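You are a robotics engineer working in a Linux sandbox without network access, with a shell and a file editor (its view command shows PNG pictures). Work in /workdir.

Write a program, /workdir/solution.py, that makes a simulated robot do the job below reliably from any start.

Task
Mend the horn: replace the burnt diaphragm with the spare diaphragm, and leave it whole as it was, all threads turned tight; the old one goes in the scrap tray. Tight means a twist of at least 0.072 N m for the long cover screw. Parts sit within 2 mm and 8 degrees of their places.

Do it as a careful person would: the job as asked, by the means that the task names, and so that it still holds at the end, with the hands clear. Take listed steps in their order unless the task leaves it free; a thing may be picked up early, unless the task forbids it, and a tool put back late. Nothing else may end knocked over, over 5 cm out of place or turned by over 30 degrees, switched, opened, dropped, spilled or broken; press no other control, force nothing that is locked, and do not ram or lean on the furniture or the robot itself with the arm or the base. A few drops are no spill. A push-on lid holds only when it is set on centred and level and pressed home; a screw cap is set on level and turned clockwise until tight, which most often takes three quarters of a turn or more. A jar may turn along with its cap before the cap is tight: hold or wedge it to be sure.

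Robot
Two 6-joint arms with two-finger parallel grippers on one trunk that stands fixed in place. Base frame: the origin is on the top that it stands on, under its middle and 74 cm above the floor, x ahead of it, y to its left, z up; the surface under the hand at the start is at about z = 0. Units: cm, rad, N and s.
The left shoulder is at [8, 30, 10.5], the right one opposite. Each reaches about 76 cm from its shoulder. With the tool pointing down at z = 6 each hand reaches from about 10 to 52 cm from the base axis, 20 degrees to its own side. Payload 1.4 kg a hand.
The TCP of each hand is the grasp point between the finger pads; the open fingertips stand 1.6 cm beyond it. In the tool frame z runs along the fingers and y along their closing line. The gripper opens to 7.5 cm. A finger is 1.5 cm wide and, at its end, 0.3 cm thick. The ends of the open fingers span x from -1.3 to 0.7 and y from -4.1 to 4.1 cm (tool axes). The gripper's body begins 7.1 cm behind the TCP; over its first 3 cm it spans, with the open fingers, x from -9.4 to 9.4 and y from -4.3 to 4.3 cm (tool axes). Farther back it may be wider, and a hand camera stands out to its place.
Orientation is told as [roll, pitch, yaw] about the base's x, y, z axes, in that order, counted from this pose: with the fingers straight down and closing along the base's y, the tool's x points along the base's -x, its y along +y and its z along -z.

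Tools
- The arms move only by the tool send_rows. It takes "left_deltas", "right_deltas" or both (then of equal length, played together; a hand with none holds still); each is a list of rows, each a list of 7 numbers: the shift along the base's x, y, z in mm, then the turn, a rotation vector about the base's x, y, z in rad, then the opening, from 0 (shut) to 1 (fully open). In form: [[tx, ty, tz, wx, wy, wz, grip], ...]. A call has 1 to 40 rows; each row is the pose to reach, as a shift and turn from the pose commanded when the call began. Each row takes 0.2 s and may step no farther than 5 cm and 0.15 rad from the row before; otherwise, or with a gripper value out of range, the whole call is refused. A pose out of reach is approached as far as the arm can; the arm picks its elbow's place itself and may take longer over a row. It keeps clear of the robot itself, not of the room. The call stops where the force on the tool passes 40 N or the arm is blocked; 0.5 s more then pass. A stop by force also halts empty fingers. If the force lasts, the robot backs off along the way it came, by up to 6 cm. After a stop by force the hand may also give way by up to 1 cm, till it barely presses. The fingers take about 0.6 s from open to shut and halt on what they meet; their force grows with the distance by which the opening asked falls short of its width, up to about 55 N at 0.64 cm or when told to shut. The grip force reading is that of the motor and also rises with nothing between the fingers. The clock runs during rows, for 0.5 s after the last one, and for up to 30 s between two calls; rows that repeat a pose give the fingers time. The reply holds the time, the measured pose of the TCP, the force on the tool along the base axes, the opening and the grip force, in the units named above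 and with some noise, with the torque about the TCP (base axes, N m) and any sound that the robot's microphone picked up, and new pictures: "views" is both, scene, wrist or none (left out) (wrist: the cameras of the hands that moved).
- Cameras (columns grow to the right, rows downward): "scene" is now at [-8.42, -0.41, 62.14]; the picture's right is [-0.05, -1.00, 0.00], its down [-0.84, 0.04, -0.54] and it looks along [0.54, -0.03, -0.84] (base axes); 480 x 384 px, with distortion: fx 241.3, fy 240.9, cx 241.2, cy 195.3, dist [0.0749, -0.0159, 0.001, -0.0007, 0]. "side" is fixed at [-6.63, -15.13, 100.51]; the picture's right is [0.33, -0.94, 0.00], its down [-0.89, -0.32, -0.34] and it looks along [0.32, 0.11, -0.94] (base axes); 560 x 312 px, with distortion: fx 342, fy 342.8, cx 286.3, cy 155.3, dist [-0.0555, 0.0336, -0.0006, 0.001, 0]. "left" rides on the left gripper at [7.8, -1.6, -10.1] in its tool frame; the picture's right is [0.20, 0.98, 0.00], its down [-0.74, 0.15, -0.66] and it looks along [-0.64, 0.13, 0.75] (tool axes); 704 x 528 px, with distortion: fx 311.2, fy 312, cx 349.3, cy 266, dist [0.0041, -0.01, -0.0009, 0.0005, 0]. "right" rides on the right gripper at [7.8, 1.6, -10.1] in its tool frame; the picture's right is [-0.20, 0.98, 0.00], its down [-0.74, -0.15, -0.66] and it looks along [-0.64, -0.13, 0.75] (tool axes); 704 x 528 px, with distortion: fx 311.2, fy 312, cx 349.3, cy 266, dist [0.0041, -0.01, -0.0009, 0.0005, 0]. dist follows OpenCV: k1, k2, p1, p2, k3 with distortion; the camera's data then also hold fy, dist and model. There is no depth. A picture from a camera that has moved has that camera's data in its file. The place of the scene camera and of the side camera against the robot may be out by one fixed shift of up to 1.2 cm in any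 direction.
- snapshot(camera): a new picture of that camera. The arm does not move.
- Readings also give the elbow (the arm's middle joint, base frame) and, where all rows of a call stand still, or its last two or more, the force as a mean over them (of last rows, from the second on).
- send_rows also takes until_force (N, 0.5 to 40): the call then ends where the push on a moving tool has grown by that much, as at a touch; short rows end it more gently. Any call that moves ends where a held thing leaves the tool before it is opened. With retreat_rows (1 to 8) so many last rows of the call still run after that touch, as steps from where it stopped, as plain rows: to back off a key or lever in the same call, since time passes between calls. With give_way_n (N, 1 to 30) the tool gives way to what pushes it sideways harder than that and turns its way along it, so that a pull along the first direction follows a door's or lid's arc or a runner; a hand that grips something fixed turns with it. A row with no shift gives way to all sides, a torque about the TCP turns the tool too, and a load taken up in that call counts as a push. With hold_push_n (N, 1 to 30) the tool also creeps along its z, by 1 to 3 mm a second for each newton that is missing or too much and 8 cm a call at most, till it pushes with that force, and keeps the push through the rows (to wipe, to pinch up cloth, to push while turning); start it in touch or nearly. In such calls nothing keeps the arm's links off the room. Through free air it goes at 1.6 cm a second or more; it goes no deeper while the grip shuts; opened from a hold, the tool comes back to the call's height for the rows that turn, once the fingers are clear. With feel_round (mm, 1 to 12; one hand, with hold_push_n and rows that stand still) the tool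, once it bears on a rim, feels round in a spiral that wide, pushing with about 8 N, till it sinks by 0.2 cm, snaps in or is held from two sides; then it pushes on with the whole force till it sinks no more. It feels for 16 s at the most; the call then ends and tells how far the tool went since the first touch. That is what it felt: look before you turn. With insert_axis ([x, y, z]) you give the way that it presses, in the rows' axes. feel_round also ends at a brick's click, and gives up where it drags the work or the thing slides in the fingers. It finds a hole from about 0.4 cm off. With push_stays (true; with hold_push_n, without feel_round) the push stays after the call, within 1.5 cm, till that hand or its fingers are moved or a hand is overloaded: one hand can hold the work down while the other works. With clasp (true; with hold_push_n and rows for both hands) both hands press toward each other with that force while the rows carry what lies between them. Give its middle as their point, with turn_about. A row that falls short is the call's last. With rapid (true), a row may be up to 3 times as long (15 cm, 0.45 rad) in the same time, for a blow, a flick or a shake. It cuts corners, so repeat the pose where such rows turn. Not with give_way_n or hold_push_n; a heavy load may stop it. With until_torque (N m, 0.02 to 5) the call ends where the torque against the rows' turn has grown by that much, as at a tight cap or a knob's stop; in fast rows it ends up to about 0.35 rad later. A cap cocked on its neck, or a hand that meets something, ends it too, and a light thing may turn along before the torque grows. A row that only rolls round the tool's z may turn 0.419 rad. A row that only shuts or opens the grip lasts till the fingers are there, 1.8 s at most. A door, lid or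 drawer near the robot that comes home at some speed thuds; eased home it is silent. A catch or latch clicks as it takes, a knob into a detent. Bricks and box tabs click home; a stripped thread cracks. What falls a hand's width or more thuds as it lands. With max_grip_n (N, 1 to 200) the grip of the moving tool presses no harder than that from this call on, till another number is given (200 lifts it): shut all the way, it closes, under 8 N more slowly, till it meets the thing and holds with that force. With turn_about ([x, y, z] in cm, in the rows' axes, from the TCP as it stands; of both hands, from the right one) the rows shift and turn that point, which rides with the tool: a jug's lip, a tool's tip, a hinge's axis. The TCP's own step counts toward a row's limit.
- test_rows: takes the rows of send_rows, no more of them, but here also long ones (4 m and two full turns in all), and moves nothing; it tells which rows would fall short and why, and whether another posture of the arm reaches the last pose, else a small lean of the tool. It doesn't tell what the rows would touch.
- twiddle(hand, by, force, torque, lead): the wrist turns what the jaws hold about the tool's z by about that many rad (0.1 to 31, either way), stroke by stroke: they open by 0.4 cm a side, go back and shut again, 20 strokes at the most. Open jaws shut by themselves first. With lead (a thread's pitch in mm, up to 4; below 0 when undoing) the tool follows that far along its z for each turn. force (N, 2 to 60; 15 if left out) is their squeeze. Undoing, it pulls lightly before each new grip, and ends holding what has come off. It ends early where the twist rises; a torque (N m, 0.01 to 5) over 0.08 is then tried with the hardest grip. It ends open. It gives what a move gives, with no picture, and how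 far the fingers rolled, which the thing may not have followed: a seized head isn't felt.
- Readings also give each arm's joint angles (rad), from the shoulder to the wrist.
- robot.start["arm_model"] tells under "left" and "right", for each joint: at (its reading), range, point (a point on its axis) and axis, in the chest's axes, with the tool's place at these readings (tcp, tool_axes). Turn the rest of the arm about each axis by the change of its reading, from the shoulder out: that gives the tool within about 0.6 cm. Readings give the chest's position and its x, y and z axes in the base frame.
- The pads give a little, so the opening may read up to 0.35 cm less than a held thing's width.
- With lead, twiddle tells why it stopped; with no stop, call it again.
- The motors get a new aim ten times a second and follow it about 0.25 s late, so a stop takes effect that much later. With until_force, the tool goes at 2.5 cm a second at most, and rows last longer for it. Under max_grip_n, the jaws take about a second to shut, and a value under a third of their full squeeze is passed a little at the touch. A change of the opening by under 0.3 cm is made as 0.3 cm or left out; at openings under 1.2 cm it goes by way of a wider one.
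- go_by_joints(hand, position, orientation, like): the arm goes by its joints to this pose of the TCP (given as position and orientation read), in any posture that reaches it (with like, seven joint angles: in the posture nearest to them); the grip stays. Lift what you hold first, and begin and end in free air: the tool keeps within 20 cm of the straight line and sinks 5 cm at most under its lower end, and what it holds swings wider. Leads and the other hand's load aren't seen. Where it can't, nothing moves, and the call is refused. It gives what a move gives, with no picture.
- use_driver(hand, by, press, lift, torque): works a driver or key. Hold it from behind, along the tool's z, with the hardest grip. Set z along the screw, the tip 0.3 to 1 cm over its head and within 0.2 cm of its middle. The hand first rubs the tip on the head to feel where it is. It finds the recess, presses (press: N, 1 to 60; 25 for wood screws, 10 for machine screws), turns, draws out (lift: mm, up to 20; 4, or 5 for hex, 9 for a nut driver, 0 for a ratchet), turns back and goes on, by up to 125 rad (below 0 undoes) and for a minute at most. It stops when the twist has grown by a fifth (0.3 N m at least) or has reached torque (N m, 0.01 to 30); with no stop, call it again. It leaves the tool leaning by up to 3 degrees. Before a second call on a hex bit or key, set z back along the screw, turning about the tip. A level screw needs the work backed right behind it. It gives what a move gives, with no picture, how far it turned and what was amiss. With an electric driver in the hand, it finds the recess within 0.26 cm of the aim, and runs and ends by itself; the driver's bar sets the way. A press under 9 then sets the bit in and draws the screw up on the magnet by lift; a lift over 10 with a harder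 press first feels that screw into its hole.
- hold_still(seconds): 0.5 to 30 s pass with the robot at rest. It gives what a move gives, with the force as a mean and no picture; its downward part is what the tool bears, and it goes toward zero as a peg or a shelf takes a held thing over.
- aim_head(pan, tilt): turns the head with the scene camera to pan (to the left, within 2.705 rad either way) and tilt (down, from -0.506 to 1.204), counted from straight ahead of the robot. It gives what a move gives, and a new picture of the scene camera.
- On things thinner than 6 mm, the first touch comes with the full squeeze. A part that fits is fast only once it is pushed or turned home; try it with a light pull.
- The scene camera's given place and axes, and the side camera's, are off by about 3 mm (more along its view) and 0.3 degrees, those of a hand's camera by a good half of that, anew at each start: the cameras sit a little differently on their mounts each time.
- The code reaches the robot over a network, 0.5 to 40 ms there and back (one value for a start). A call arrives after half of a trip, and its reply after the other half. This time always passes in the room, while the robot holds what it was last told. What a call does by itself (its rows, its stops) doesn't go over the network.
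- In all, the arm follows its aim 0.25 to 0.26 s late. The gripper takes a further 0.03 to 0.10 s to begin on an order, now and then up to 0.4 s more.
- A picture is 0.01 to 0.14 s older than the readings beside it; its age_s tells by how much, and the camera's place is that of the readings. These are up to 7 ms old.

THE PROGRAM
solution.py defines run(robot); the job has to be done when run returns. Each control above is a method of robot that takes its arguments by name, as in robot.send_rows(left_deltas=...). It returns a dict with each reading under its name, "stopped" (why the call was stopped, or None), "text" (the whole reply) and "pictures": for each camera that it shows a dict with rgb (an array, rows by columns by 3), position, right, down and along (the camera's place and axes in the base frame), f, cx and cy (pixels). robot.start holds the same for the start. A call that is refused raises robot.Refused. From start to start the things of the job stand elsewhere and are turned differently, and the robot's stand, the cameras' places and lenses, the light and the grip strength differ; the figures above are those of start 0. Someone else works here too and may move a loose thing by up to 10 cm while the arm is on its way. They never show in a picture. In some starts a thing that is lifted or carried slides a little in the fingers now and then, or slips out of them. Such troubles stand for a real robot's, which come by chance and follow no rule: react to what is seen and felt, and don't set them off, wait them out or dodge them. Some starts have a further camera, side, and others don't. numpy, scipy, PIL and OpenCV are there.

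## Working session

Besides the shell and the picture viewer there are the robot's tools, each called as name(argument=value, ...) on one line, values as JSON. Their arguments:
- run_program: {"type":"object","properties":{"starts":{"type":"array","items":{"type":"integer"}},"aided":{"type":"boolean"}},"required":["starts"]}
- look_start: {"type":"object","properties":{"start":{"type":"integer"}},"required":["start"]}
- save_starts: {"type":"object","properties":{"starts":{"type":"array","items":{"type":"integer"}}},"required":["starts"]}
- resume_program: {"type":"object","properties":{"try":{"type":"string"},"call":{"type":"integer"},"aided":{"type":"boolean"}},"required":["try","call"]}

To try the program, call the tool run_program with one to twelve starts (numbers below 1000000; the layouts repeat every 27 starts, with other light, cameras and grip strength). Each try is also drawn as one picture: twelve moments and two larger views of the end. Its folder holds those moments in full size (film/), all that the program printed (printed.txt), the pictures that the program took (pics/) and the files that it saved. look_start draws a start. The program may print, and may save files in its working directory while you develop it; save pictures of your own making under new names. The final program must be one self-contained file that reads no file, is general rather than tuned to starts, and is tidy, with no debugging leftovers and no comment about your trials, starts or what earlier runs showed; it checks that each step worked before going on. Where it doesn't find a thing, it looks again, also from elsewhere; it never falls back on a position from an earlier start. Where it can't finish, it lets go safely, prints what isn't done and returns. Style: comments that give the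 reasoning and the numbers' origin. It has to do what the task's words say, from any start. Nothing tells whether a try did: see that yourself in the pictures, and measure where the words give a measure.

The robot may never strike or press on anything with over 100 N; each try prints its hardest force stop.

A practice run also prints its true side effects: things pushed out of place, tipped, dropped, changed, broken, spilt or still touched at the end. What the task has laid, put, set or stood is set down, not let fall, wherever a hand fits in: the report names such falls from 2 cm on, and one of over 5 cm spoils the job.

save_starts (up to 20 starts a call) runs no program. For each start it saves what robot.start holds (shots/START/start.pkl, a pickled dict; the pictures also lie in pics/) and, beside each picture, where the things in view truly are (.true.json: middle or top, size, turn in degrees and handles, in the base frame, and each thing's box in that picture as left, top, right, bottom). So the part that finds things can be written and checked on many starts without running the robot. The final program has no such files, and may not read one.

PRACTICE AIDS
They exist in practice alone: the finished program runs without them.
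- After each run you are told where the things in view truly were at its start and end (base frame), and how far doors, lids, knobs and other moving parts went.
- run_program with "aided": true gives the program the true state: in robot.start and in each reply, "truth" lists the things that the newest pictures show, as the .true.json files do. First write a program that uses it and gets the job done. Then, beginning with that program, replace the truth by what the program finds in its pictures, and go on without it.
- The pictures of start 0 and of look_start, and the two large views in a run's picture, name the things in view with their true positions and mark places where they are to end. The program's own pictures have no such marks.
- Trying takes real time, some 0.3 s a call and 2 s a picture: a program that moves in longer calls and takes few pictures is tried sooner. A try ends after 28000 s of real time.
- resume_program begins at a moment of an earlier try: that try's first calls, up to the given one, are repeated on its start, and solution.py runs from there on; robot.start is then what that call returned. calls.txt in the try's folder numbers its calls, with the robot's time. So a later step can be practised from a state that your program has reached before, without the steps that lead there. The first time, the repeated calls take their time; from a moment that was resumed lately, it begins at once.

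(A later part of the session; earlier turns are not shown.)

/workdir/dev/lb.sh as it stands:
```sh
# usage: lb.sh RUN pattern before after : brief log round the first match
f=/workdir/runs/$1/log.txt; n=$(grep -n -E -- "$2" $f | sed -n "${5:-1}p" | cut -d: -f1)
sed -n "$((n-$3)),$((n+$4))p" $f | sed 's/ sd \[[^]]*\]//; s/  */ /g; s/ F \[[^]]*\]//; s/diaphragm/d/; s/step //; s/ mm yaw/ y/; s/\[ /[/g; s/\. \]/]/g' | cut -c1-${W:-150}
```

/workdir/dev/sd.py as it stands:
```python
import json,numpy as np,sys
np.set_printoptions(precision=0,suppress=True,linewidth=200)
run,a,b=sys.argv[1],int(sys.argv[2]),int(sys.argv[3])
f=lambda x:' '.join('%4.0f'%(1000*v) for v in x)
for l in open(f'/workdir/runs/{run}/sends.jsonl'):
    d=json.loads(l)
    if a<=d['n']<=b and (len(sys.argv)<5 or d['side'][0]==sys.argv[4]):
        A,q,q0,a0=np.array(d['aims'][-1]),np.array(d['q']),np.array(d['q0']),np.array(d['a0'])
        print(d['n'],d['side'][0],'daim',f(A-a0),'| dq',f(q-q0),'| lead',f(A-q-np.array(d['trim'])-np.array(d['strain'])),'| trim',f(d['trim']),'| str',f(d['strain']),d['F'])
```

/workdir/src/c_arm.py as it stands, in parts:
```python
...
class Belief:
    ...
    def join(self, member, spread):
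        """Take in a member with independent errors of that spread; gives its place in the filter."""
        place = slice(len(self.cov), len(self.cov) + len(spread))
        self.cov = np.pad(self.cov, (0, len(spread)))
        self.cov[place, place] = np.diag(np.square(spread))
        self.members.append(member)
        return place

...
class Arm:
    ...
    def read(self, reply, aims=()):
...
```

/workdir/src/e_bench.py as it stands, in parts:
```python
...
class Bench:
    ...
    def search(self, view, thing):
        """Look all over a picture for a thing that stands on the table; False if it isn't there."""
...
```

run_program(starts=[24,25,7,8,40,41,42,43], aided=true)

```text
start 24: the program ran to its end; ended at 828 s after 520 calls; force stops 0; side effects: none; picture: runs/062_start24/film.png
truly, at the start (base frame, cm): spare diaphragm middle [19.6, -21.6, 0.8], turned -9.0 degrees; blue driver cover middle [33.2, -15.0, 9.8], turned -90.0 degrees; long cover screw middle [36.9, -15.0, 9.0], turned -90.0 degrees; scrap top [33.8, 13.0, 0.4], turned -90.0 degrees; speaker horn middle [32.8, -15.0, 4.2], turned -90.0 degrees; cross screwdriver middle [40.0, -49.3, 10.1], turned -9.0 degrees; pink packing pad middle [23.3, -33.0, 0.4], turned -90.0 degrees; scrap tray middle [33.8, 13.0, 1.5], turned -90.0 degrees; electric cross screwdriver middle [31.9, -47.9, 15.9], turned -9.0 degrees; tool block middle [36.0, -48.7, 3.5], turned -9.0 degrees; leaflet middle [55.4, -14.4, 13.3], turned -97.0 degrees; spirit bottle middle [18.3, -43.0, 4.1], turned -91.0 degrees; screw block middle [21.8, 1.0, 1.3], turned -90.0 degrees
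truly, at the end (base frame, cm): spare diaphragm middle [32.2, -14.9, 8.6], turned -99.0 degrees; blue driver cover middle [32.7, -15.0, 9.8], turned -99.0 degrees; long cover screw middle [36.3, -15.6, 9.0], turned -118.0 degrees; long cover screw middle [30.8, -11.1, 9.0], turned -40.0 degrees; burnt diaphragm middle [34.2, 12.7, 1.2], turned -61.0 degrees; scrap top [33.9, 12.8, 0.4], turned -90.0 degrees; electric cross screwdriver middle [31.8, -48.2, 15.9], turned -9.0 degrees; way bar (green end pushed in: it drives in; red: o middle [31.7, -48.6, 10.8], slid to 0.5 (shut -0.5, open 0.5); pink packing pad middle [23.3, -33.0, 0.4], turned -90.0 degrees; spirit bottle middle [18.3, -43.0, 4.1], turned -91.0 degrees; cross screwdriver middle [40.1, -49.3, 10.1], turned -9.0 degrees; speaker horn middle [32.3, -14.9, 4.2], turned -100.0 degrees; electric cross screwdriver shaft middle [31.8, -48.0, 5.5], turned to 7748.1 degrees (shut 0.0, open 360.0); scrap tray middle [33.9, 12.8, 1.5], turned -90.0 degrees; tool block middle [36.0, -48.7, 3.5], turned -9.0 degrees; screw block middle [21.8, 1.0, 1.3], turned -90.0 degrees
truly, parts that move: way bar (green end pushed in: it drives in; red: o slides from -5 (shut) to 5 (open) mm: -5 at the start, -5 to 5 on the way, 5 at the end; electric cross screwdriver shaft turns from 0 (shut) to 360 (open) degrees: 0.1 at the start, 0.1 to 13541.6 on the way, 7748.1 at the end
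[end] -1.1
=== DONE call 520 t 827.9 real 1563
X 0 M 2 pick False 0 seat False 0 sink 6 run_driver 6 hunt 0

start 25: the program ran to its end; ended at 885 s after 539 calls; force stops 0; side effects: none; picture: runs/062_start25/film.png
truly, at the start (base frame, cm): spare diaphragm middle [24.2, -13.8, 0.8], turned 41.0 degrees; blue driver cover middle [38.2, -10.0, 9.8], turned -90.0 degrees; scrap top [38.8, 18.0, 0.4], turned -90.0 degrees; scrap tray middle [38.8, 18.0, 1.5], turned -90.0 degrees; pink packing pad middle [28.3, -28.0, 0.4], turned -90.0 degrees; cross screwdriver middle [45.1, -44.9, 10.1], turned 24.0 degrees; way bar (green end pushed in: it drives in; red: o middle [37.2, -47.7, 10.8], slid to -0.5 (shut -0.5, open 0.5); tool block middle [41.3, -46.5, 3.5], turned 24.0 degrees; electric cross screwdriver middle [37.4, -48.1, 15.9], turned 24.0 degrees; electric cross screwdriver shaft middle [37.4, -48.2, 5.5], turned to 0.1 degrees (shut 0.0, open 360.0); spirit bottle middle [23.3, -38.0, 4.1], turned -91.0 degrees; speaker horn middle [37.8, -10.0, 4.2], turned -90.0 degrees; leaflet middle [64.0, -19.6, 13.3], turned -92.0 degrees; screw block middle [26.8, 6.0, 1.3], turned -90.0 degrees
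truly, at the end (base frame, cm): spare diaphragm middle [37.7, -10.0, 8.6], turned -91.0 degrees; blue driver cover middle [38.1, -10.0, 9.8], turned -92.0 degrees; long cover screw middle [41.8, -10.1, 9.0], turned 154.0 degrees; long cover screw middle [35.7, -6.4, 9.0], turned 1.0 degrees; long cover screw middle [35.5, -13.5, 9.0], turned -21.0 degrees; burnt diaphragm middle [39.5, 17.9, 1.2], turned -56.0 degrees; scrap top [38.9, 18.0, 0.4], turned -90.0 degrees; electric cross screwdriver middle [37.6, -48.3, 15.9], turned 24.0 degrees; spirit bottle middle [23.3, -38.0, 4.1], turned -91.0 degrees; pink packing pad middle [28.3, -28.0, 0.4], turned -90.0 degrees; way bar (green end pushed in: it drives in; red: o middle [37.7, -48.7, 10.8], slid to 0.5 (shut -0.5, open 0.5); cross screwdriver middle [45.0, -44.9, 10.1], turned 23.0 degrees; electric cross screwdriver shaft middle [37.4, -48.3, 5.5], turned to 9225.7 degrees (shut 0.0, open 360.0); scrap tray middle [38.9, 18.0, 1.5], turned -90.0 degrees; tool block middle [41.3, -46.5, 3.5], turned 23.0 degrees; speaker horn middle [37.7, -10.0, 4.2], turned -91.0 degrees
truly, parts that move: way bar (green end pushed in: it drives in; red: o slides from -5 (shut) to 5 (open) mm: -5 at the start, -5 to 5 on the way, 5 at the end; electric cross screwdriver shaft turns from 0 (shut) to 360 (open) degrees: 0.1 at the start, 0.1 to 15152.6 on the way, 9225.7 at the end
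[end] -0.5
=== DONE call 539 t 884.7 real 1666
X 0 M 0 pick False 0 seat False 0 sink 7 run_driver 6 hunt 0

start 7: the program ran to its end; ended at 819 s after 504 calls; force stops 0; side effects: none; picture: runs/062_start7/film.png
truly, at the start (base frame, cm): spare diaphragm middle [21.9, -14.8, 1.3], turned -164.0 degrees; blue driver cover middle [38.2, -10.0, 9.8], turned -90.0 degrees; scrap top [38.8, 18.0, 0.4], turned -90.0 degrees; electric cross screwdriver middle [44.3, -40.4, 15.9], turned 1.0 degrees; electric cross screwdriver shaft middle [44.2, -40.5, 5.5], turned to 0.1 degrees (shut 0.0, open 360.0); scrap tray middle [38.8, 18.0, 1.5], turned -90.0 degrees; tool block middle [48.5, -40.5, 3.5], turned 1.0 degrees; cross screwdriver middle [52.6, -40.4, 10.1], turned 1.0 degrees; spirit bottle middle [23.3, -38.0, 4.1], turned -91.0 degrees; speaker horn middle [37.8, -10.0, 4.2], turned -90.0 degrees; pink packing pad middle [19.3, -20.4, 0.4], turned -83.0 degrees; leaflet middle [62.8, -12.4, 13.3], turned -99.0 degrees; screw block middle [26.8, 6.0, 1.3], turned -90.0 degrees
truly, at the end (base frame, cm): spare diaphragm middle [37.6, -10.1, 8.6], turned -90.0 degrees; blue driver cover middle [38.1, -10.2, 9.8], turned -91.0 degrees; long cover screw middle [41.7, -10.2, 9.0], turned -107.0 degrees; long cover screw middle [35.6, -6.5, 9.0], turned -93.0 degrees; long cover screw middle [35.5, -13.6, 9.0], turned -43.0 degrees; burnt diaphragm middle [39.4, 18.0, 1.2], turned -57.0 degrees; scrap top [38.9, 18.0, 0.4], turned -90.0 degrees; spirit bottle middle [23.3, -38.0, 4.1], turned -91.0 degrees; electric cross screwdriver middle [44.3, -40.5, 15.9], turned 1.0 degrees; way bar (green end pushed in: it drives in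; red: o middle [44.3, -41.0, 10.9], slid to 0.5 (shut -0.5, open 0.5); pink packing pad middle [19.3, -20.4, 0.4], turned -83.0 degrees; electric cross screwdriver shaft middle [44.2, -40.5, 5.5], turned to 8591.1 degrees (shut 0.0, open 360.0); scrap tray middle [38.9, 18.0, 1.5], turned -90.0 degrees; speaker horn middle [37.6, -10.1, 4.2], turned -91.0 degrees; cross screwdriver middle [52.6, -40.4, 10.1], turned 1.0 degrees; tool block middle [48.4, -40.5, 3.5], turned 1.0 degrees
truly, parts that move: electric cross screwdriver shaft turns from 0 (shut) to 360 (open) degrees: 0.1 at the start, 0.1 to 14476.7 on the way, 8591.1 at the end; way bar (green end pushed in: it drives in; red: o slides from -5 (shut) to 5 (open) mm: -5 at the start, -5 to 5 on the way, 5 at the end
[end] 0.7
   !! STOPPED 178 send_rows stopped in row 28 (left hand): the held thing left the tool; the commanded pose is now the measured one
the ring slipped out of the left hand; looking for it
=== DONE call 504 t 818.5 real 1535
X 0 M 3 pick False 0 seat False 0 sink 6 run_driver 6 hunt 0

start 8: the program ran to its end; ended at 823 s after 518 calls; force stops 0; side effects: none; picture: runs/062_start8/film.png
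truly, at the start (base frame, cm): spare diaphragm middle [13.0, -17.1, 0.8], turned 150.0 degrees; blue driver cover middle [33.2, -10.0, 9.8], turned -90.0 degrees; long cover screw middle [36.9, -10.0, 9.0], turned -90.0 degrees; scrap top [33.8, 18.0, 0.4], turned -90.0 degrees; way bar (green end pushed in: it drives in; red: o middle [38.1, -37.8, 10.8], slid to -0.5 (shut -0.5, open 0.5); speaker horn middle [32.8, -10.0, 4.2], turned -90.0 degrees; scrap tray middle [33.8, 18.0, 1.5], turned -90.0 degrees; electric cross screwdriver middle [38.1, -38.2, 15.9], turned -3.0 degrees; electric cross screwdriver shaft middle [38.0, -38.3, 5.5], turned to 0.1 degrees (shut 0.0, open 360.0); cross screwdriver middle [46.3, -38.9, 10.1], turned -3.0 degrees; tool block middle [42.2, -38.6, 3.5], turned -3.0 degrees; pink packing pad middle [23.3, -28.0, 0.4], turned -90.0 degrees; leaflet middle [56.2, -8.6, 13.3], turned -96.0 degrees; screw block middle [21.8, 6.0, 1.3], turned -90.0 degrees
truly, at the end (base frame, cm): spare diaphragm middle [32.6, -10.0, 8.6], turned -91.0 degrees; blue driver cover middle [33.1, -10.1, 9.8], turned -93.0 degrees; long cover screw middle [36.7, -10.2, 9.0], turned -47.0 degrees; long cover screw middle [30.7, -6.5, 9.0], turned -102.0 degrees; long cover screw middle [30.5, -13.6, 9.0], turned 12.0 degrees; burnt diaphragm middle [34.4, 18.0, 1.2], turned -54.0 degrees; scrap top [33.8, 18.0, 0.4], turned -90.0 degrees; electric cross screwdriver middle [38.1, -38.6, 15.9], turned -4.0 degrees; way bar (green end pushed in: it drives in; red: o middle [38.0, -39.0, 10.8], slid to 0.5 (shut -0.5, open 0.5); spirit bottle middle [18.3, -38.0, 4.1], turned -91.0 degrees; pink packing pad middle [23.3, -28.0, 0.4], turned -90.0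 degrees; electric cross screwdriver shaft middle [38.0, -38.4, 5.5], turned to 8756.7 degrees (shut 0.0, open 360.0); cross screwdriver middle [46.4, -38.9, 10.1], turned -3.0 degrees; scrap tray middle [33.8, 18.0, 1.5], turned -90.0 degrees; tool block middle [42.2, -38.6, 3.5], turned -3.0 degrees; speaker horn middle [32.6, -10.1, 4.2], turned -91.0 degrees
truly, parts that move: way bar (green end pushed in: it drives in; red: o slides from -5 (shut) to 5 (open) mm: -5 at the start, -5 to 5 on the way, 5 at the end; electric cross screwdriver shaft turns from 0 (shut) to 360 (open) degrees: 0.1 at the start, 0.1 to 14645.5 on the way, 8756.7 at the end
[end] -0.6
=== DONE call 518 t 823.2 real 1515
X 0 M 0 pick False 0 seat False 0 sink 6 run_driver 6 hunt 0

start 40: the program ran to its end; ended at 807 s after 475 calls; force stops 0; side effects: none; picture: runs/062_start40/film.png
truly, at the start (base frame, cm): spare diaphragm middle [44.2, 11.7, 0.8], turned -68.0 degrees; blue driver cover middle [33.2, 5.0, 9.8], turned -90.0 degrees; scrap top [33.8, 33.0, 0.4], turned -90.0 degrees; scrap tray middle [33.8, 33.0, 1.5], turned -90.0 degrees; way bar (green end pushed in: it drives in; red: o middle [37.5, -20.2, 10.8], slid to -0.5 (shut -0.5, open 0.5); electric cross screwdriver middle [37.3, -20.7, 15.9], turned -31.0 degrees; cross screwdriver middle [44.4, -25.0, 10.1], turned -31.0 degrees; electric cross screwdriver shaft middle [37.2, -20.7, 5.5], turned to 0.1 degrees (shut 0.0, open 360.0); spirit bottle middle [18.3, -23.0, 4.1], turned -91.0 degrees; tool block middle [40.8, -22.9, 3.5], turned -31.0 degrees; screw block middle [21.8, 21.0, 1.3], turned -90.0 degrees; speaker horn middle [32.8, 5.0, 4.2], turned -90.0 degrees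; pink packing pad middle [23.3, -13.0, 0.4], turned -90.0 degrees; leaflet middle [60.5, 7.9, 13.3], turned -91.0 degrees
truly, at the end (base frame, cm): spare diaphragm middle [32.7, 5.0, 8.6], turned -91.0 degrees; blue driver cover middle [33.1, 5.0, 9.8], turned -91.0 degrees; long cover screw middle [36.9, 5.0, 9.0], turned -78.0 degrees; long cover screw middle [30.7, 8.5, 9.0], turned 32.0 degrees; long cover screw middle [30.7, 1.4, 9.0], turned 125.0 degrees; burnt diaphragm middle [33.1, 33.7, 1.2], turned -30.0 degrees; scrap top [33.8, 33.0, 0.4], turned -90.0 degrees; electric cross screwdriver middle [37.4, -20.7, 15.9], turned -31.0 degrees; way bar (green end pushed in: it drives in; red: o middle [37.0, -21.1, 10.9], slid to 0.5 (shut -0.5, open 0.5); spirit bottle middle [18.3, -23.0, 4.1], turned -91.0 degrees; cross screwdriver middle [44.4, -25.0, 10.1], turned -31.0 degrees; electric cross screwdriver shaft middle [37.2, -20.7, 5.5], turned to 9055.2 degrees (shut 0.0, open 360.0); screw block middle [21.8, 21.0, 1.3], turned -90.0 degrees; scrap tray middle [33.8, 33.0, 1.5], turned -90.0 degrees; tool block middle [40.8, -22.9, 3.5], turned -31.0 degrees; pink packing pad middle [23.3, -13.0, 0.4], turned -90.0 degrees
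truly, parts that move: way bar (green end pushed in: it drives in; red: o slides from -5 (shut) to 5 (open) mm: -5 at the start, -5 to 5 on the way, 5 at the end; electric cross screwdriver shaft turns from 0 (shut) to 360 (open) degrees: 0.1 at the start, 0.1 to 14871.7 on the way, 9055.2 at the end
[end] -0.3
=== DONE call 475 t 807.1 real 1504
X 0 M 1 pick False 0 seat False 0 sink 7 run_driver 6 hunt 0

start 41: the program ran to its end; ended at 802 s after 487 calls; force stops 0; side effects: none; picture: runs/062_start41/film.png
truly, at the start (base frame, cm): spare diaphragm middle [34.8, -19.6, 0.8], turned 153.0 degrees; blue driver cover middle [33.2, -5.0, 9.8], turned -90.0 degrees; scrap top [33.8, 23.0, 0.4], turned -90.0 degrees; scrap tray middle [33.8, 23.0, 1.5], turned -90.0 degrees; way bar (green end pushed in: it drives in; red: o middle [38.9, -36.6, 10.8], slid to -0.5 (shut -0.5, open 0.5); electric cross screwdriver middle [38.7, -37.1, 15.9], turned -24.0 degrees; electric cross screwdriver shaft middle [38.6, -37.1, 5.5], turned to 0.1 degrees (shut 0.0, open 360.0); tool block middle [42.4, -38.9, 3.5], turned -24.0 degrees; pink packing pad middle [23.3, -23.0, 0.4], turned -90.0 degrees; cross screwdriver middle [46.2, -40.6, 10.1], turned -24.0 degrees; speaker horn middle [32.8, -5.0, 4.2], turned -90.0 degrees; spirit bottle middle [18.3, -33.0, 4.1], turned -91.0 degrees; screw block middle [21.8, 11.0, 1.3], turned -90.0 degrees; leaflet middle [58.5, -2.3, 13.3], turned -92.0 degrees
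truly, at the end (base frame, cm): spare diaphragm middle [32.7, -5.1, 8.6], turned -90.0 degrees; blue driver cover middle [33.1, -5.1, 9.8], turned -91.0 degrees; long cover screw middle [36.8, -5.1, 9.0], turned -25.0 degrees; long cover screw middle [30.7, -1.5, 9.0], turned -176.0 degrees; burnt diaphragm middle [33.8, 23.2, 1.2], turned -50.0 degrees; scrap top [33.8, 23.0, 0.4], turned -90.0 degrees; electric cross screwdriver middle [38.7, -37.3, 15.9], turned -24.0 degrees; way bar (green end pushed in: it drives in; red: o middle [38.4, -37.7, 10.8], slid to 0.5 (shut -0.5, open 0.5); spirit bottle middle [18.3, -33.0, 4.1], turned -91.0 degrees; electric cross screwdriver shaft middle [38.6, -37.2, 5.5], turned to 8226.0 degrees (shut 0.0, open 360.0); pink packing pad middle [23.3, -23.0, 0.4], turned -90.0 degrees; scrap tray middle [33.8, 23.0, 1.5], turned -90.0 degrees; cross screwdriver middle [46.2, -40.6, 10.1], turned -24.0 degrees; screw block middle [21.8, 11.0, 1.3], turned -90.0 degrees; tool block middle [42.4, -38.9, 3.5], turned -24.0 degrees; speaker horn middle [32.7, -5.1, 4.2], turned -91.0 degrees
truly, parts that move: way bar (green end pushed in: it drives in; red: o slides from -5 (shut) to 5 (open) mm: -5 at the start, -5 to 5 on the way, 5 at the end; electric cross screwdriver shaft turns from 0 (shut) to 360 (open) degrees: 0.1 at the start, 0.1 to 14083 on the way, 8226 at the end
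[end] -0.0
=== DONE call 487 t 802.0 real 1515
X 0 M 0 pick False 0 seat False 0 sink 6 run_driver 6 hunt 0

start 42: the program ran to its end; ended at 868 s after 523 calls; force stops 0; side effects: none; picture: runs/062_start42/film.png
truly, at the start (base frame, cm): spare diaphragm middle [37.9, -20.8, 0.8], turned -3.0 degrees; blue driver cover middle [33.2, -5.0, 9.8], turned -90.0 degrees; scrap top [33.8, 23.0, 0.4], turned -90.0 degrees; cross screwdriver middle [39.9, -33.6, 10.1], turned 7.0 degrees; scrap tray middle [33.8, 23.0, 1.5], turned -90.0 degrees; way bar (green end pushed in: it drives in; red: o middle [31.6, -34.3, 10.9], slid to -0.5 (shut -0.5, open 0.5); tool block middle [35.8, -34.2, 3.5], turned 7.0 degrees; electric cross screwdriver middle [31.9, -34.9, 15.9], turned 12.0 degrees; electric cross screwdriver shaft middle [31.6, -34.7, 5.5], turned to 0.1 degrees (shut 0.0, open 360.0); pink packing pad middle [23.3, -23.0, 0.4], turned -90.0 degrees; speaker horn middle [32.8, -5.0, 4.2], turned -90.0 degrees; leaflet middle [58.5, -14.3, 13.3], turned -87.0 degrees; spirit bottle middle [18.3, -33.0, 4.1], turned -91.0 degrees; screw block middle [21.8, 11.0, 1.3], turned -90.0 degrees
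truly, at the end (base frame, cm): spare diaphragm middle [32.7, -5.1, 8.6], turned -91.0 degrees; blue driver cover middle [33.1, -5.2, 9.8], turned -90.0 degrees; long cover screw middle [36.8, -5.2, 9.0], turned -112.0 degrees; long cover screw middle [30.7, -1.5, 9.0], turned -20.0 degrees; burnt diaphragm middle [34.6, 22.5, 1.2], turned -43.0 degrees; scrap top [34.1, 22.9, 0.4], turned -90.0 degrees; electric cross screwdriver middle [31.9, -34.9, 15.9], turned 26.0 degrees; way bar (green end pushed in: it drives in; red: o middle [32.0, -35.3, 10.8], slid to 0.5 (shut -0.5, open 0.5); cross screwdriver middle [39.9, -33.6, 10.1], turned 7.0 degrees; electric cross screwdriver shaft middle [31.7, -34.7, 5.5], turned to 9802.8 degrees (shut 0.0, open 360.0); spirit bottle middle [18.3, -33.0, 4.1], turned -91.0 degrees; tool block middle [35.9, -34.2, 3.5], turned 7.0 degrees; pink packing pad middle [23.3, -23.0, 0.4], turned -90.0 degrees; scrap tray middle [34.1, 22.9, 1.5], turned -90.0 degrees; screw block middle [21.8, 11.0, 1.3], turned -90.0 degrees; speaker horn middle [32.7, -5.1, 4.2], turned -91.0 degrees
truly, parts that move: way bar (green end pushed in: it drives in; red: o slides from -5 (shut) to 5 (open) mm: -5 at the start, -5 to 5 on the way, 5 at the end; electric cross screwdriver shaft turns from 0 (shut) to 360 (open) degrees: 0.1 at the start, 0.1 to 15813.3 on the way, 9802.8 at the end
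[end] 0.3
=== DONE call 523 t 868.4 real 1598
X 0 M 1 pick False 0 seat False 0 sink 7 run_driver 7 hunt 0

start 43: the program ran to its end; ended at 901 s after 541 calls; force stops 0; side effects: none; picture: runs/062_start43/film.png
truly, at the start (base frame, cm): spare diaphragm middle [35.8, -28.8, 0.8], turned 104.0 degrees; blue driver cover middle [38.2, -10.0, 9.8], turned -90.0 degrees; scrap top [38.8, 18.0, 0.4], turned -90.0 degrees; scrap tray middle [38.8, 18.0, 1.5], turned -90.0 degrees; pink packing pad middle [28.3, -28.0, 0.4], turned -90.0 degrees; cross screwdriver middle [44.9, -45.7, 10.1], turned 10.0 degrees; way bar (green end pushed in: it drives in; red: o middle [36.6, -46.5, 10.8], slid to -0.5 (shut -0.5, open 0.5); electric cross screwdriver middle [36.7, -47.0, 15.9], turned 10.0 degrees; tool block middle [40.8, -46.4, 3.5], turned 10.0 degrees; electric cross screwdriver shaft middle [36.7, -47.1, 5.5], turned to 0.1 degrees (shut 0.0, open 360.0); spirit bottle middle [23.3, -38.0, 4.1], turned -91.0 degrees; speaker horn middle [37.8, -10.0, 4.2], turned -90.0 degrees; screw block middle [26.8, 6.0, 1.3], turned -90.0 degrees; leaflet middle [65.6, -8.9, 13.3], turned -97.0 degrees
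truly, at the end (base frame, cm): spare diaphragm middle [37.6, -10.1, 8.6], turned -91.0 degrees; blue driver cover middle [38.0, -10.1, 9.8], turned -92.0 degrees; long cover screw middle [41.7, -10.2, 9.0], turned 96.0 degrees; long cover screw middle [35.6, -6.5, 9.0], turned 44.0 degrees; long cover screw middle [35.4, -13.6, 9.0], turned -77.0 degrees; burnt diaphragm middle [39.1, 17.9, 1.2], turned -57.0 degrees; scrap top [38.8, 18.0, 0.4], turned -90.0 degrees; electric cross screwdriver middle [36.7, -47.3, 15.9], turned 11.0 degrees; spirit bottle middle [23.3, -38.0, 4.1], turned -91.0 degrees; pink packing pad middle [28.3, -28.0, 0.4], turned -90.0 degrees; way bar (green end pushed in: it drives in; red: o middle [36.8, -47.7, 10.8], slid to 0.5 (shut -0.5, open 0.5); cross screwdriver middle [44.9, -45.7, 10.1], turned 10.0 degrees; electric cross screwdriver shaft middle [36.6, -47.1, 5.5], turned to 7560.2 degrees (shut 0.0, open 360.0); scrap tray middle [38.8, 18.0, 1.5], turned -90.0 degrees; speaker horn middle [37.6, -10.1, 4.2], turned -92.0 degrees; tool block middle [40.8, -46.4, 3.5], turned 10.0 degrees
truly, parts that move: way bar (green end pushed in: it drives in; red: o slides from -5 (shut) to 5 (open) mm: -5 at the start, -5 to 5 on the way, 5 at the end; electric cross screwdriver shaft turns from 0 (shut) to 360 (open) degrees: 0.1 at the start, 0.1 to 13450.1 on the way, 7560.2 at the end
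[end] -0.4
=== DONE call 541 t 900.9 real 1708
X 1 M 2 pick False 0 seat False 0 sink 7 run_driver 6 hunt 0
```

```bash
cd /workdir; bash dev/lb.sh 062_start24 "\.M" 14 3 | cut -c1-150 | head -60; echo ======; bash dev/lb.sh 062_start42 "run_driver False" 16 3 | cut -c1-150; echo =====; bash dev/lb.sh 062_start43 "^ *X " 4 4 | cut -c1-150
```

```text
 = right.dip(-1.27, [13.3 -0.11 8.73]) 0.23 at [32.37 -16.92 26.66] w 4.17 calls 3
 p (2, 4, 4) tip [0.05 -0.13 10.8 ] [-0.09, 0.13, -0.01]
 . 430 l horn 1.00/201 [0. 0. -0. -0. 0. 0.] ERR [4.9 12.7 -0.4] y 2 tilt 0
 . 430 l driver 0.92/87 [-0. -0.1 0. -0. -0. -0] ERR [6.4 11.3 0.2] mm tilt [-0.1 0.1]
 = on_screw(2, 0.30, 10.45, 11.35) True [0.05 -0.13 10.81]
 > run_driver(2, True) #430 t698
 p (7, 7) tip [0.04 -0.15 10.8 ] [-0.03, 0.07, 0.04]
 p (10, 10) tip [0.01 -0.14 10.78] [0.0, -0.03, -0.01]
 p (13, 13) tip [-0.01 -0.17 10.71] [0.02, -0.07, -0.03]
 p (17, 17) tip [-0.14 -0.3 10.32] [-0.1, -0.16, 0.0]
 p (17, 17) tip [-0.14 -0.33 10.21] [-0.03, -0.13, 0.08]
 ## 436 heard: click
 p (17, 17) tip [-0.33 -0.14 10.14] [0.03, -0.1, 0.08]
 p (13, 10, 7, 5, 5) tip [-0.22 0.22 10.41] [-0.08, 0.18, -0.07]
 .M 438 l horn 0.98/205 [0.1 1.1 -0.2 -0. -0. -3.5] ERR [4.8 12.8 -0.4] y 1 tilt 0
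 . 438 l driver 0.91/80 [-0. -0.9 0. -0. 0. -0.1] ERR [6.8 11.2 0.3] mm tilt [-0.1 -0]
 = on_screw(2, 0.45, 10.50, 10.90) True [0.04 -0.1 10.41]
 < run_driver True
======
 = right.settle([31.12 -1.27 27.35], (0.05,0.05,0.25), 0.03, [13.33 -0.01 8.66]) True at [31.05 -1.23 27.44] w 4.16 calls 4
 . 139 l horn 1.00/225 [0. -0.1 -0.1 0. 0. 0.1] ERR [-0.2 -2.6 -0.5] y -1 tilt 0
 . 139 l driver 0.91/79 [-0.1 0.3 0.1 0. 0. -0.1] ERR [0.8 -2.4 0.5] mm tilt [0.4 -0.6]
 < aim_driver True
 > sink_tip(1) #139 t272
 = right.dip(-1.19, [13.33 -0.01 8.66]) 0.08 at [31.47 -0.77 26.37] w 4.16 calls 3
 p (2, 4, 4) tip [0.17 0.28 10.55] [0.05, -0.05, -0.04]
 . 144 l horn 1.00/226 [0. -0.1 0. 0. 0. 0] ERR [-0.2 -2.6 -0.5] y -1 tilt 0
 . 144 l driver 0.95/61 [-0.3 -0.4 -1.6 -0.1 0.2 0] ERR [-2.3 -5.6 1.1] mm tilt [1.4 1.2]
 = on_screw(1, 0.30, 10.45, 10.95) True [0.18 0.23 10.4 ]
 > run_driver(1, False) #144 t278
 p (7, 7) tip [0.16 0.23 10.38] [0.07, -0.07, -0.02]
 p (10, 10) tip [0.08 0.33 10.37] [0.08, 0.04, -0.04]
 p (13, 13) tip [-0.33 0.4 10.33] [-0.16, 0.32, -0.05]
 p (15, 15) tip [-1.88 -1.43 7.73] [-0.11, 0.18, 0.01]
 p (13, 10, 7, 5, 5) tip [-1.74 -1.84 7.82] [0.05, -0.05, 0.02]
 < run_driver False
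 p (3, 0, 0) tip [-0.81 -0.69 9.06] [-0.01, 0.06, -0.01]
 = right.dip(3.24, [13.33 -0.01 8.67]) -0.03 at [30.1 -2.26 28.29] w 4.16 calls 3
 > aim_driver(1, 11.45, [-0.11 -0.14]) #153 t288
=====
> park_part(cover) #156 t277
 = waiting_place(cover, [5]) (left h-0.94 t0.60,[31.47 35.18 0]) 
 > pick(cover, left h-0.94 t0.60) #156 t277
 = left.grip(5.40) None at [36.82 -8.21 17.26] w 5.37 calls 1
 X 159 l horn 0.94/17 [0. 1.3 -0.4 0.1 0.1 0.1] ERR [-5. 10.1 -0.4] y 2 tilt 0
 . 159 l cover 0.78/137 [0.3 1.1 1. -0.1 0.1 0.1] ERR [-4. 9.9 0] y 2 tilt 0
 . 161 l horn 0.99/79 [-0.6 0.2 -0.4 -0.1 -0. -0.1] ERR [-5.2 10.3 -0.4] y 2 tilt 0
 . 161 l cover 0.81/141 [-0.2 0. -0.2 0. 0. 0] ERR [-4.3 10.5 0.1] y 2 tilt 0
 . 163 l horn 0.97/84 [-0.5 -0.1 -0.1 -0.1 -0.1 -0] ERR [-5.6 10.9 -0.4] y 2 tilt 0
```

```bash
cd /workdir; bash dev/lb.sh 062_start24 "\.M" 16 3 | cut -c1-150 | tail -n +21 | head -40; grep -h "l horn" runs/062_start24/log.txt | awk '{print $2, $0}' | python -c "
import sys,re
o=[]
for l in sys.stdin:
    m=re.search(r'step \[(.*?)\]',l); v=[float(x) for x in m.group(1).split()]
    if abs(v[5])>.8: o.append((l.split()[0],v))
print(o)"; python - <<'E'
import glob,re,numpy as np
R=[]
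for f in sorted(glob.glob('runs/05[347]*/log.txt')+glob.glob('runs/062*/log.txt')):
    L=open(f).read().split('\n')
    for i,l in enumerate(L):
        m=re.search(r'on_screw\((\d), 0.30, \S+ (\S+)\) (\w+) \[(.*)\]',l)
        if m:
            v=np.array(m.group(4).split(),float); res=next(x for x in L[i:] if '< run_driver' in x).split()[-1] if m.group(3)=='True' else '-'
            R.append((round(np.hypot(*v[:2]),2),v[2],m.group(2),res,f.split('/')[1]))
R.sort(); print(len(R),np.percentile([r[0] for r in R],[50,75,90,95]))
for r in R:
    if r[0]>.2 or r[3]!='True': print(*r)
E
```

```text
[('438', [0.1, 1.1, -0.2, -0.0, -0.0, -3.5]), ('495', [-5.1, -1.0, 0.0, 0.0, 0.0, -5.9])]
158 [0.08   0.13   0.18   0.2975]
0.12 10.11 11.35 - 057_start21
0.13 10.06 11.35 - 057_start21
0.14 10.05 11.35 - 057_start21
0.14 10.12 11.35 - 057_start21
0.16 10.1 11.35 - 057_start21
0.17 10.14 11.35 - 057_start21
0.18 10.17 11.35 False 057_start21
0.21 10.48 10.95 True 057_start19
0.21 10.83 11.35 True 057_start22
0.22 10.61 10.95 True 057_start22
0.23 10.85 11.35 True 057_start21
0.29 10.4 10.95 False 062_start42
0.34 10.23 11.35 - 057_start21
0.36 10.6 10.95 - 062_start40
0.41 10.37 11.35 - 062_start25
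0.48 10.77 10.95 - 054_start16
0.54 10.36 11.35 - 057_start20
0.54 10.61 11.35 - 062_start43
0.7 10.38 11.35 - 054_start16
2.85 10.87 11.35 - 057_start21
```

```bash
cd /workdir; bash dev/lb.sh 062_start24 "M 495" 26 8 | cut -c1-170; python dev/sd.py 062_start24 486 496 r
```

```text
> drive(1, True) #470 t748
 > aim_driver(1, 11.45, [0. 0.]) #470 t748
 . 472 r driver 0.97/103 [-0.7 -0. 0.2 0. 0.3 0] ERR [3.9 12.5 0.4] mm tilt [-0.1 -0.8]
 . 474 l horn 0.98/203 [0.6 0.9 -0.8 0.1 0. 0.1] ERR [4.4 13.1 -0.4] y 2 tilt 0
 . 474 l driver 0.99/113 [0.5 -1.8 0.2 -0.1 0.4 0] ERR [5.2 11.2 0.6] mm tilt [0.1 -0.5]
 . 477 l horn 0.94/215 [0.6 -0.4 0.3 -0.1 0. 0] ERR [4.3 13. -0.4] y 2 tilt 0
 . 477 l driver 0.95/90 [-0.6 1.8 -0.2 -0. -0. 0.1] ERR [4.4 11.9 0.7] mm tilt [0.4 -0.3]
 = right.settle([31.77 -9.6 27.35], (0.05,0.05,0.25), 0.03, [13.35 -0.1 8.63]) True at [31.69 -9.59 27.53] w 4.17 calls 4
 . 482 l horn 0.93/214 [0.1 -0. -0. -0. 0.1 0] ERR [4.7 13.1 -0.4] y 2 tilt 0
 . 482 l driver 0.93/89 [-0.1 0.2 -0.1 -0. -0. 0.1] ERR [4.4 11.7 0.4] mm tilt [0.3 -0.1]
 < aim_driver True
 > sink_tip(1) #482 t765
 = right.dip(-1.27, [13.34 -0.1 8.63]) -0.01 at [32.21 -9.2 26.64] w 4.17 calls 3
 p (2, 4, 4) tip [0.12 -0.04 10.81] [-0.1, 0.06, -0.01]
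 . 487 l horn 0.97/225 [0.1 0. 0. -0. 0. 0] ERR [4.7 13.1 -0.4] y 2 tilt 0
 . 487 l driver 0.92/88 [-0.3 0.6 0. -0. -0. 0.1] ERR [4.3 12. 0.3] mm tilt [0. -0.2]
 = on_screw(1, 0.30, 10.45, 11.35) True [0.05 -0.02 10.81]
 > run_driver(1, True) #487 t770
 p (7, 7) tip [0.07 -0.04 10.83] [0.07, -0.08, 0.03]
 p (10, 10) tip [0.08 -0.07 10.8 ] [-0.03, -0.03, -0.01]
 p (13, 13) tip [0.12 -0.09 10.75] [-0.15, 0.12, 0.05]
 p (17, 17) tip [-0.01 -0.22 10.42] [-0.16, -0.05, 0.0]
 p (17, 17) tip [-0.03 -0.2 10.37] [0.01, -0.09, -0.01]
 ## 493 heard: click
 p (17, 17) tip [-0.13 -0.17 10.35] [-0.09, 0.04, 0.06]
 p (13, 10, 7, 5, 5) tip [-0.05 0.09 10.43] [-0.09, 0.06, -0.05]
 .M 495 l horn 0.96/219 [-5.1 -1. 0. 0. 0. -5.9] ERR [5.3 12.5 -0.4] y 2 tilt 0
 . 495 l driver 0.92/93 [0.1 -0.1 -0.3 0. 0.1 -0.1] ERR [5.4 12. 0.2] mm tilt [0. -0.1]
 = on_screw(1, 0.45, 10.50, 10.90) True [0.04 -0.03 10.4 ]
 < run_driver True
 p (3, 0, 0) tip [0.01 -0.02 10.38] [0.04, 0.07, -0.03]
 = right.dip(1.92, [13.34 -0.1 8.63]) -0.14 at [31.32 -9.75 28.27] w 4.17 calls 3
=== STEP 12 put the driver back call 500 t 788.6 real 1500
> inspect(tool block, right) #500 t789
 . 503 r tool block 1.00/63 [-1.7 1.9 -1.5 -0. 0.7 0.7] ERR [14.7 8.1 -0.1] y 2 tilt 0
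486 r daim    1   -2   -1   73    5   -1 | dq    0   -0    0    2    1   -2 | lead    0    0   -0   -2   -1    2 | trim   -6    4   -3   -3   -6   -2 | str   -0    3    4   11   -1    2 [0.2, 0.2, 3.3]
488 r daim    0   11   14   45   -2    2 | dq   -1    1   -0    2   -4   -2 | lead    1   -1    0   -3    3    4 | trim   -6    4   -3   -3   -6   -2 | str   -0   14   18   55   -3    3 [-0.3, -0.3, 2.5]
489 r daim    0   11   14   45   -2    2 | dq    0    2   -0    2    0   -1 | lead    1   -2    0   -4    2    5 | trim   -6    4   -3   -3   -6   -2 | str   -0   25   33   98   -5    5 [-0.6, 0.4, 5.7]
490 r daim    0   11   14   45   -2    2 | dq    0   -0    4   -2    2   -1 | lead    1   -2   -3   -0    1    5 | trim   -6    4   -3   -3   -6   -2 | str   -0   36   47  141   -8    7 [1.0, -0.1, 10.0]
491 r daim    0   15   19   60   -2    2 | dq    0    8    1    7    1    1 | lead    1   -9   -4    3    1    4 | trim   -6    4   -3   -3   -6   -2 | str   -0   50   65  191  -11   10 [0.7, 0.1, 11.8]
492 r daim    0    0    0    0    0    0 | dq    0    2   -0    0   -0    1 | lead    1  -11   -3    4    1    3 | trim   -6    4   -3   -3   -6   -2 | str   -0   50   65  190  -10    9 [0.8, 0.5, 10.9]
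493 r daim    0    0    0    0    0    0 | dq    0   -1    0    2   -8   -6 | lead    1  -11   -4    3    8    9 | trim   -6    4   -3   -3   -6   -2 | str   -0   50   65  190  -10    9 [-0.1, 0.1, 12.6]
494 r daim    0  -44  -58 -179   -5  -22 | dq   -2   -5    1  -14   -8    2 | lead    4   -7   -6    3    3   -7 | trim   -6    4   -3   -3   -6   -2 | str   -0    7    9   25   -2    2 [-1.0, 0.0, 1.8]
496 r daim    0  -18  -24  -75    3   -3 | dq   -0   -1   -0   -2   -4   -3 | lead    4   -6   -6    3    7   -5 | trim   -6    4   -3   -3   -6   -2 | str    0  -12  -15  -48    1   -0 [-0.7, 0.2, -4.0]
```

```bash
cd /workdir; cat > dev/tight.py <<'E'
import glob,re,sys,numpy as np
for f in sorted(sum((glob.glob('/workdir/runs/%s*/log.txt'%p) for p in sys.argv[1:]),[])):
    L=open(f).read().split('\n'); o=[]
    for i,l in enumerate(L):
        if re.search(r'> run_driver\(\d, True',l):
            j=next(j for j in range(i,len(L)) if ' l horn' in L[j]); v=np.array(re.search(r'step \[(.*?)\]',L[j]).group(1).split(),float)
            P=[x for x in L[i:j] if x.strip().startswith('p (')]; m=re.search(r'F \[(.*?)\] \[(.*?)\]',P[-2]); F=eval(m.group(1)); T=eval(m.group(2))
            o.append('%5.1f n%d F%4.1f T%.2f'%(v[5],len(P)-1,F[2],T[2]))
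    if o: print('%-12s'%f.split('/')[3],' | '.join(o))
E
python dev/tight.py 046 053 054 057 062
```

```text
053_start11   -0.1 n7 F10.6 T0.16 |  -0.1 n7 F 9.4 T0.13 |  -0.0 n6 F11.8 T0.34
053_start15   -0.0 n7 F 9.8 T0.14 |  -0.0 n7 F10.4 T0.08 |  -0.1 n7 F 9.8 T0.08
053_start32   -0.1 n6 F 9.9 T0.14 |  -0.1 n7 F 9.9 T0.11 |  -0.1 n7 F 9.5 T0.09
054_start0    -0.0 n7 F10.2 T0.17 |  -0.0 n7 F 9.9 T0.14 |  -0.1 n7 F10.2 T0.07
054_start12    0.0 n6 F 9.3 T0.14 |   0.0 n6 F10.4 T0.17 |  -0.1 n7 F12.4 T0.16
054_start14   -0.0 n7 F10.2 T0.13 |  -0.0 n6 F10.6 T0.14 |  -0.1 n7 F10.4 T0.12
054_start16   -0.1 n7 F11.3 T0.12 |  -0.0 n7 F11.7 T0.12 |  -0.1 n7 F10.2 T0.07
054_start36   -0.1 n7 F 9.1 T0.08 |  -0.1 n7 F10.0 T0.18 |  -0.1 n7 F10.9 T0.09
057_start17   -0.1 n7 F 8.8 T0.09 |  -0.1 n7 F10.0 T0.08 |  -0.1 n6 F11.4 T0.08
057_start19   -0.1 n7 F 9.1 T0.14 |  -0.1 n6 F12.3 T0.19 |  -0.5 n8 F10.2 T0.07
057_start20   -0.1 n8 F12.2 T0.21 |  -0.2 n7 F10.4 T0.17 |  -0.5 n7 F11.1 T0.11
057_start21    0.0 n7 F10.3 T0.05 | -15.4 n19 F-2.4 T-0.01
057_start22   -0.1 n6 F 9.9 T0.09 |   0.0 n6 F11.1 T0.14 |  -0.1 n7 F10.0 T0.16
057_start24   -0.1 n7 F10.1 T0.13 |  -0.0 n6 F12.5 T0.09 |  -0.1 n7 F10.6 T0.12
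057_start26   -0.1 n7 F 9.4 T0.14 |  -0.0 n7 F10.3 T0.15 |  -0.1 n7 F11.0 T0.14
062_start24   -3.5 n6 F11.2 T0.08 |  -0.0 n7 F 9.9 T0.07 |  -5.9 n6 F12.6 T0.06
062_start25   -0.1 n8 F 8.9 T0.12 |  -0.0 n7 F10.2 T0.08 |  -0.1 n7 F10.0 T0.10
062_start40    0.0 n8 F10.6 T0.16 |   0.0 n7 F10.4 T0.16 |  -0.0 n7 F10.5 T0.16
062_start41    0.0 n6 F11.6 T0.10 |  -0.0 n7 F11.6 T0.07 |  -0.2 n7 F10.5 T0.13
062_start42    0.0 n6 F10.2 T0.08 |  -0.0 n7 F 9.4 T0.05 |  -0.1 n7 F 9.4 T0.16
062_start43   -0.0 n7 F 9.5 T0.10 |  -0.0 n7 F 9.9 T0.13 |  -0.7 n7 F 9.8 T0.08
062_start7    -0.1 n7 F10.7 T0.08 |  -0.0 n7 F10.0 T0.09 |  -0.1 n6 F 9.1 T0.12
062_start8    -0.1 n7 F10.2 T0.12 |  -0.0 n7 F10.8 T0.13 |  -0.1 n7 F11.3 T0.09
```

```bash
cd /workdir; grep -l "p (1[89]\|p (2[0-9]" runs/*/log.txt runs/*/printed.txt 2>/dev/null | head; sed -i 's#/log.txt#/[lp]*.txt#' dev/tight.py; python dev/tight.py 02 03 040 041 042 043 044 047 048 049 050 051 052 2>&1 | cut -c1-170 | tail -30; for b in src_bak1 src_bak2; do grep -n "run_motor\|self.press(" $b/g_job.py | head -8; done
```

```text
116:    def run_motor(self, anchor, forces):
120:            self.press(anchor, force, force)
132:        self.press(anchor, 2, 4, 4)
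136:            clicked = self.run_motor(anchor, (7, 10, 13, *([17] * 12 if tighten else [15] * 5)))
140:            self.press(anchor, 13, 10, 7, 5, 5)
143:        self.press(anchor, 3, 0, 0)
147:            self.press(arm.q, -1, -2, 0, 0)
116:    def run_motor(self, anchor, forces):
120:            self.press(anchor, force, force)
132:        self.press(anchor, 2, 4, 4)
136:            clicked = self.run_motor(anchor, (7, 10, 13, *([17] * 12 if tighten else [15] * 5)))
140:            self.press(anchor, 13, 10, 7, 5, 5)
143:        self.press(anchor, 3, 0, 0)
147:            self.press(arm.q, -1, -2, 0, 0)
```

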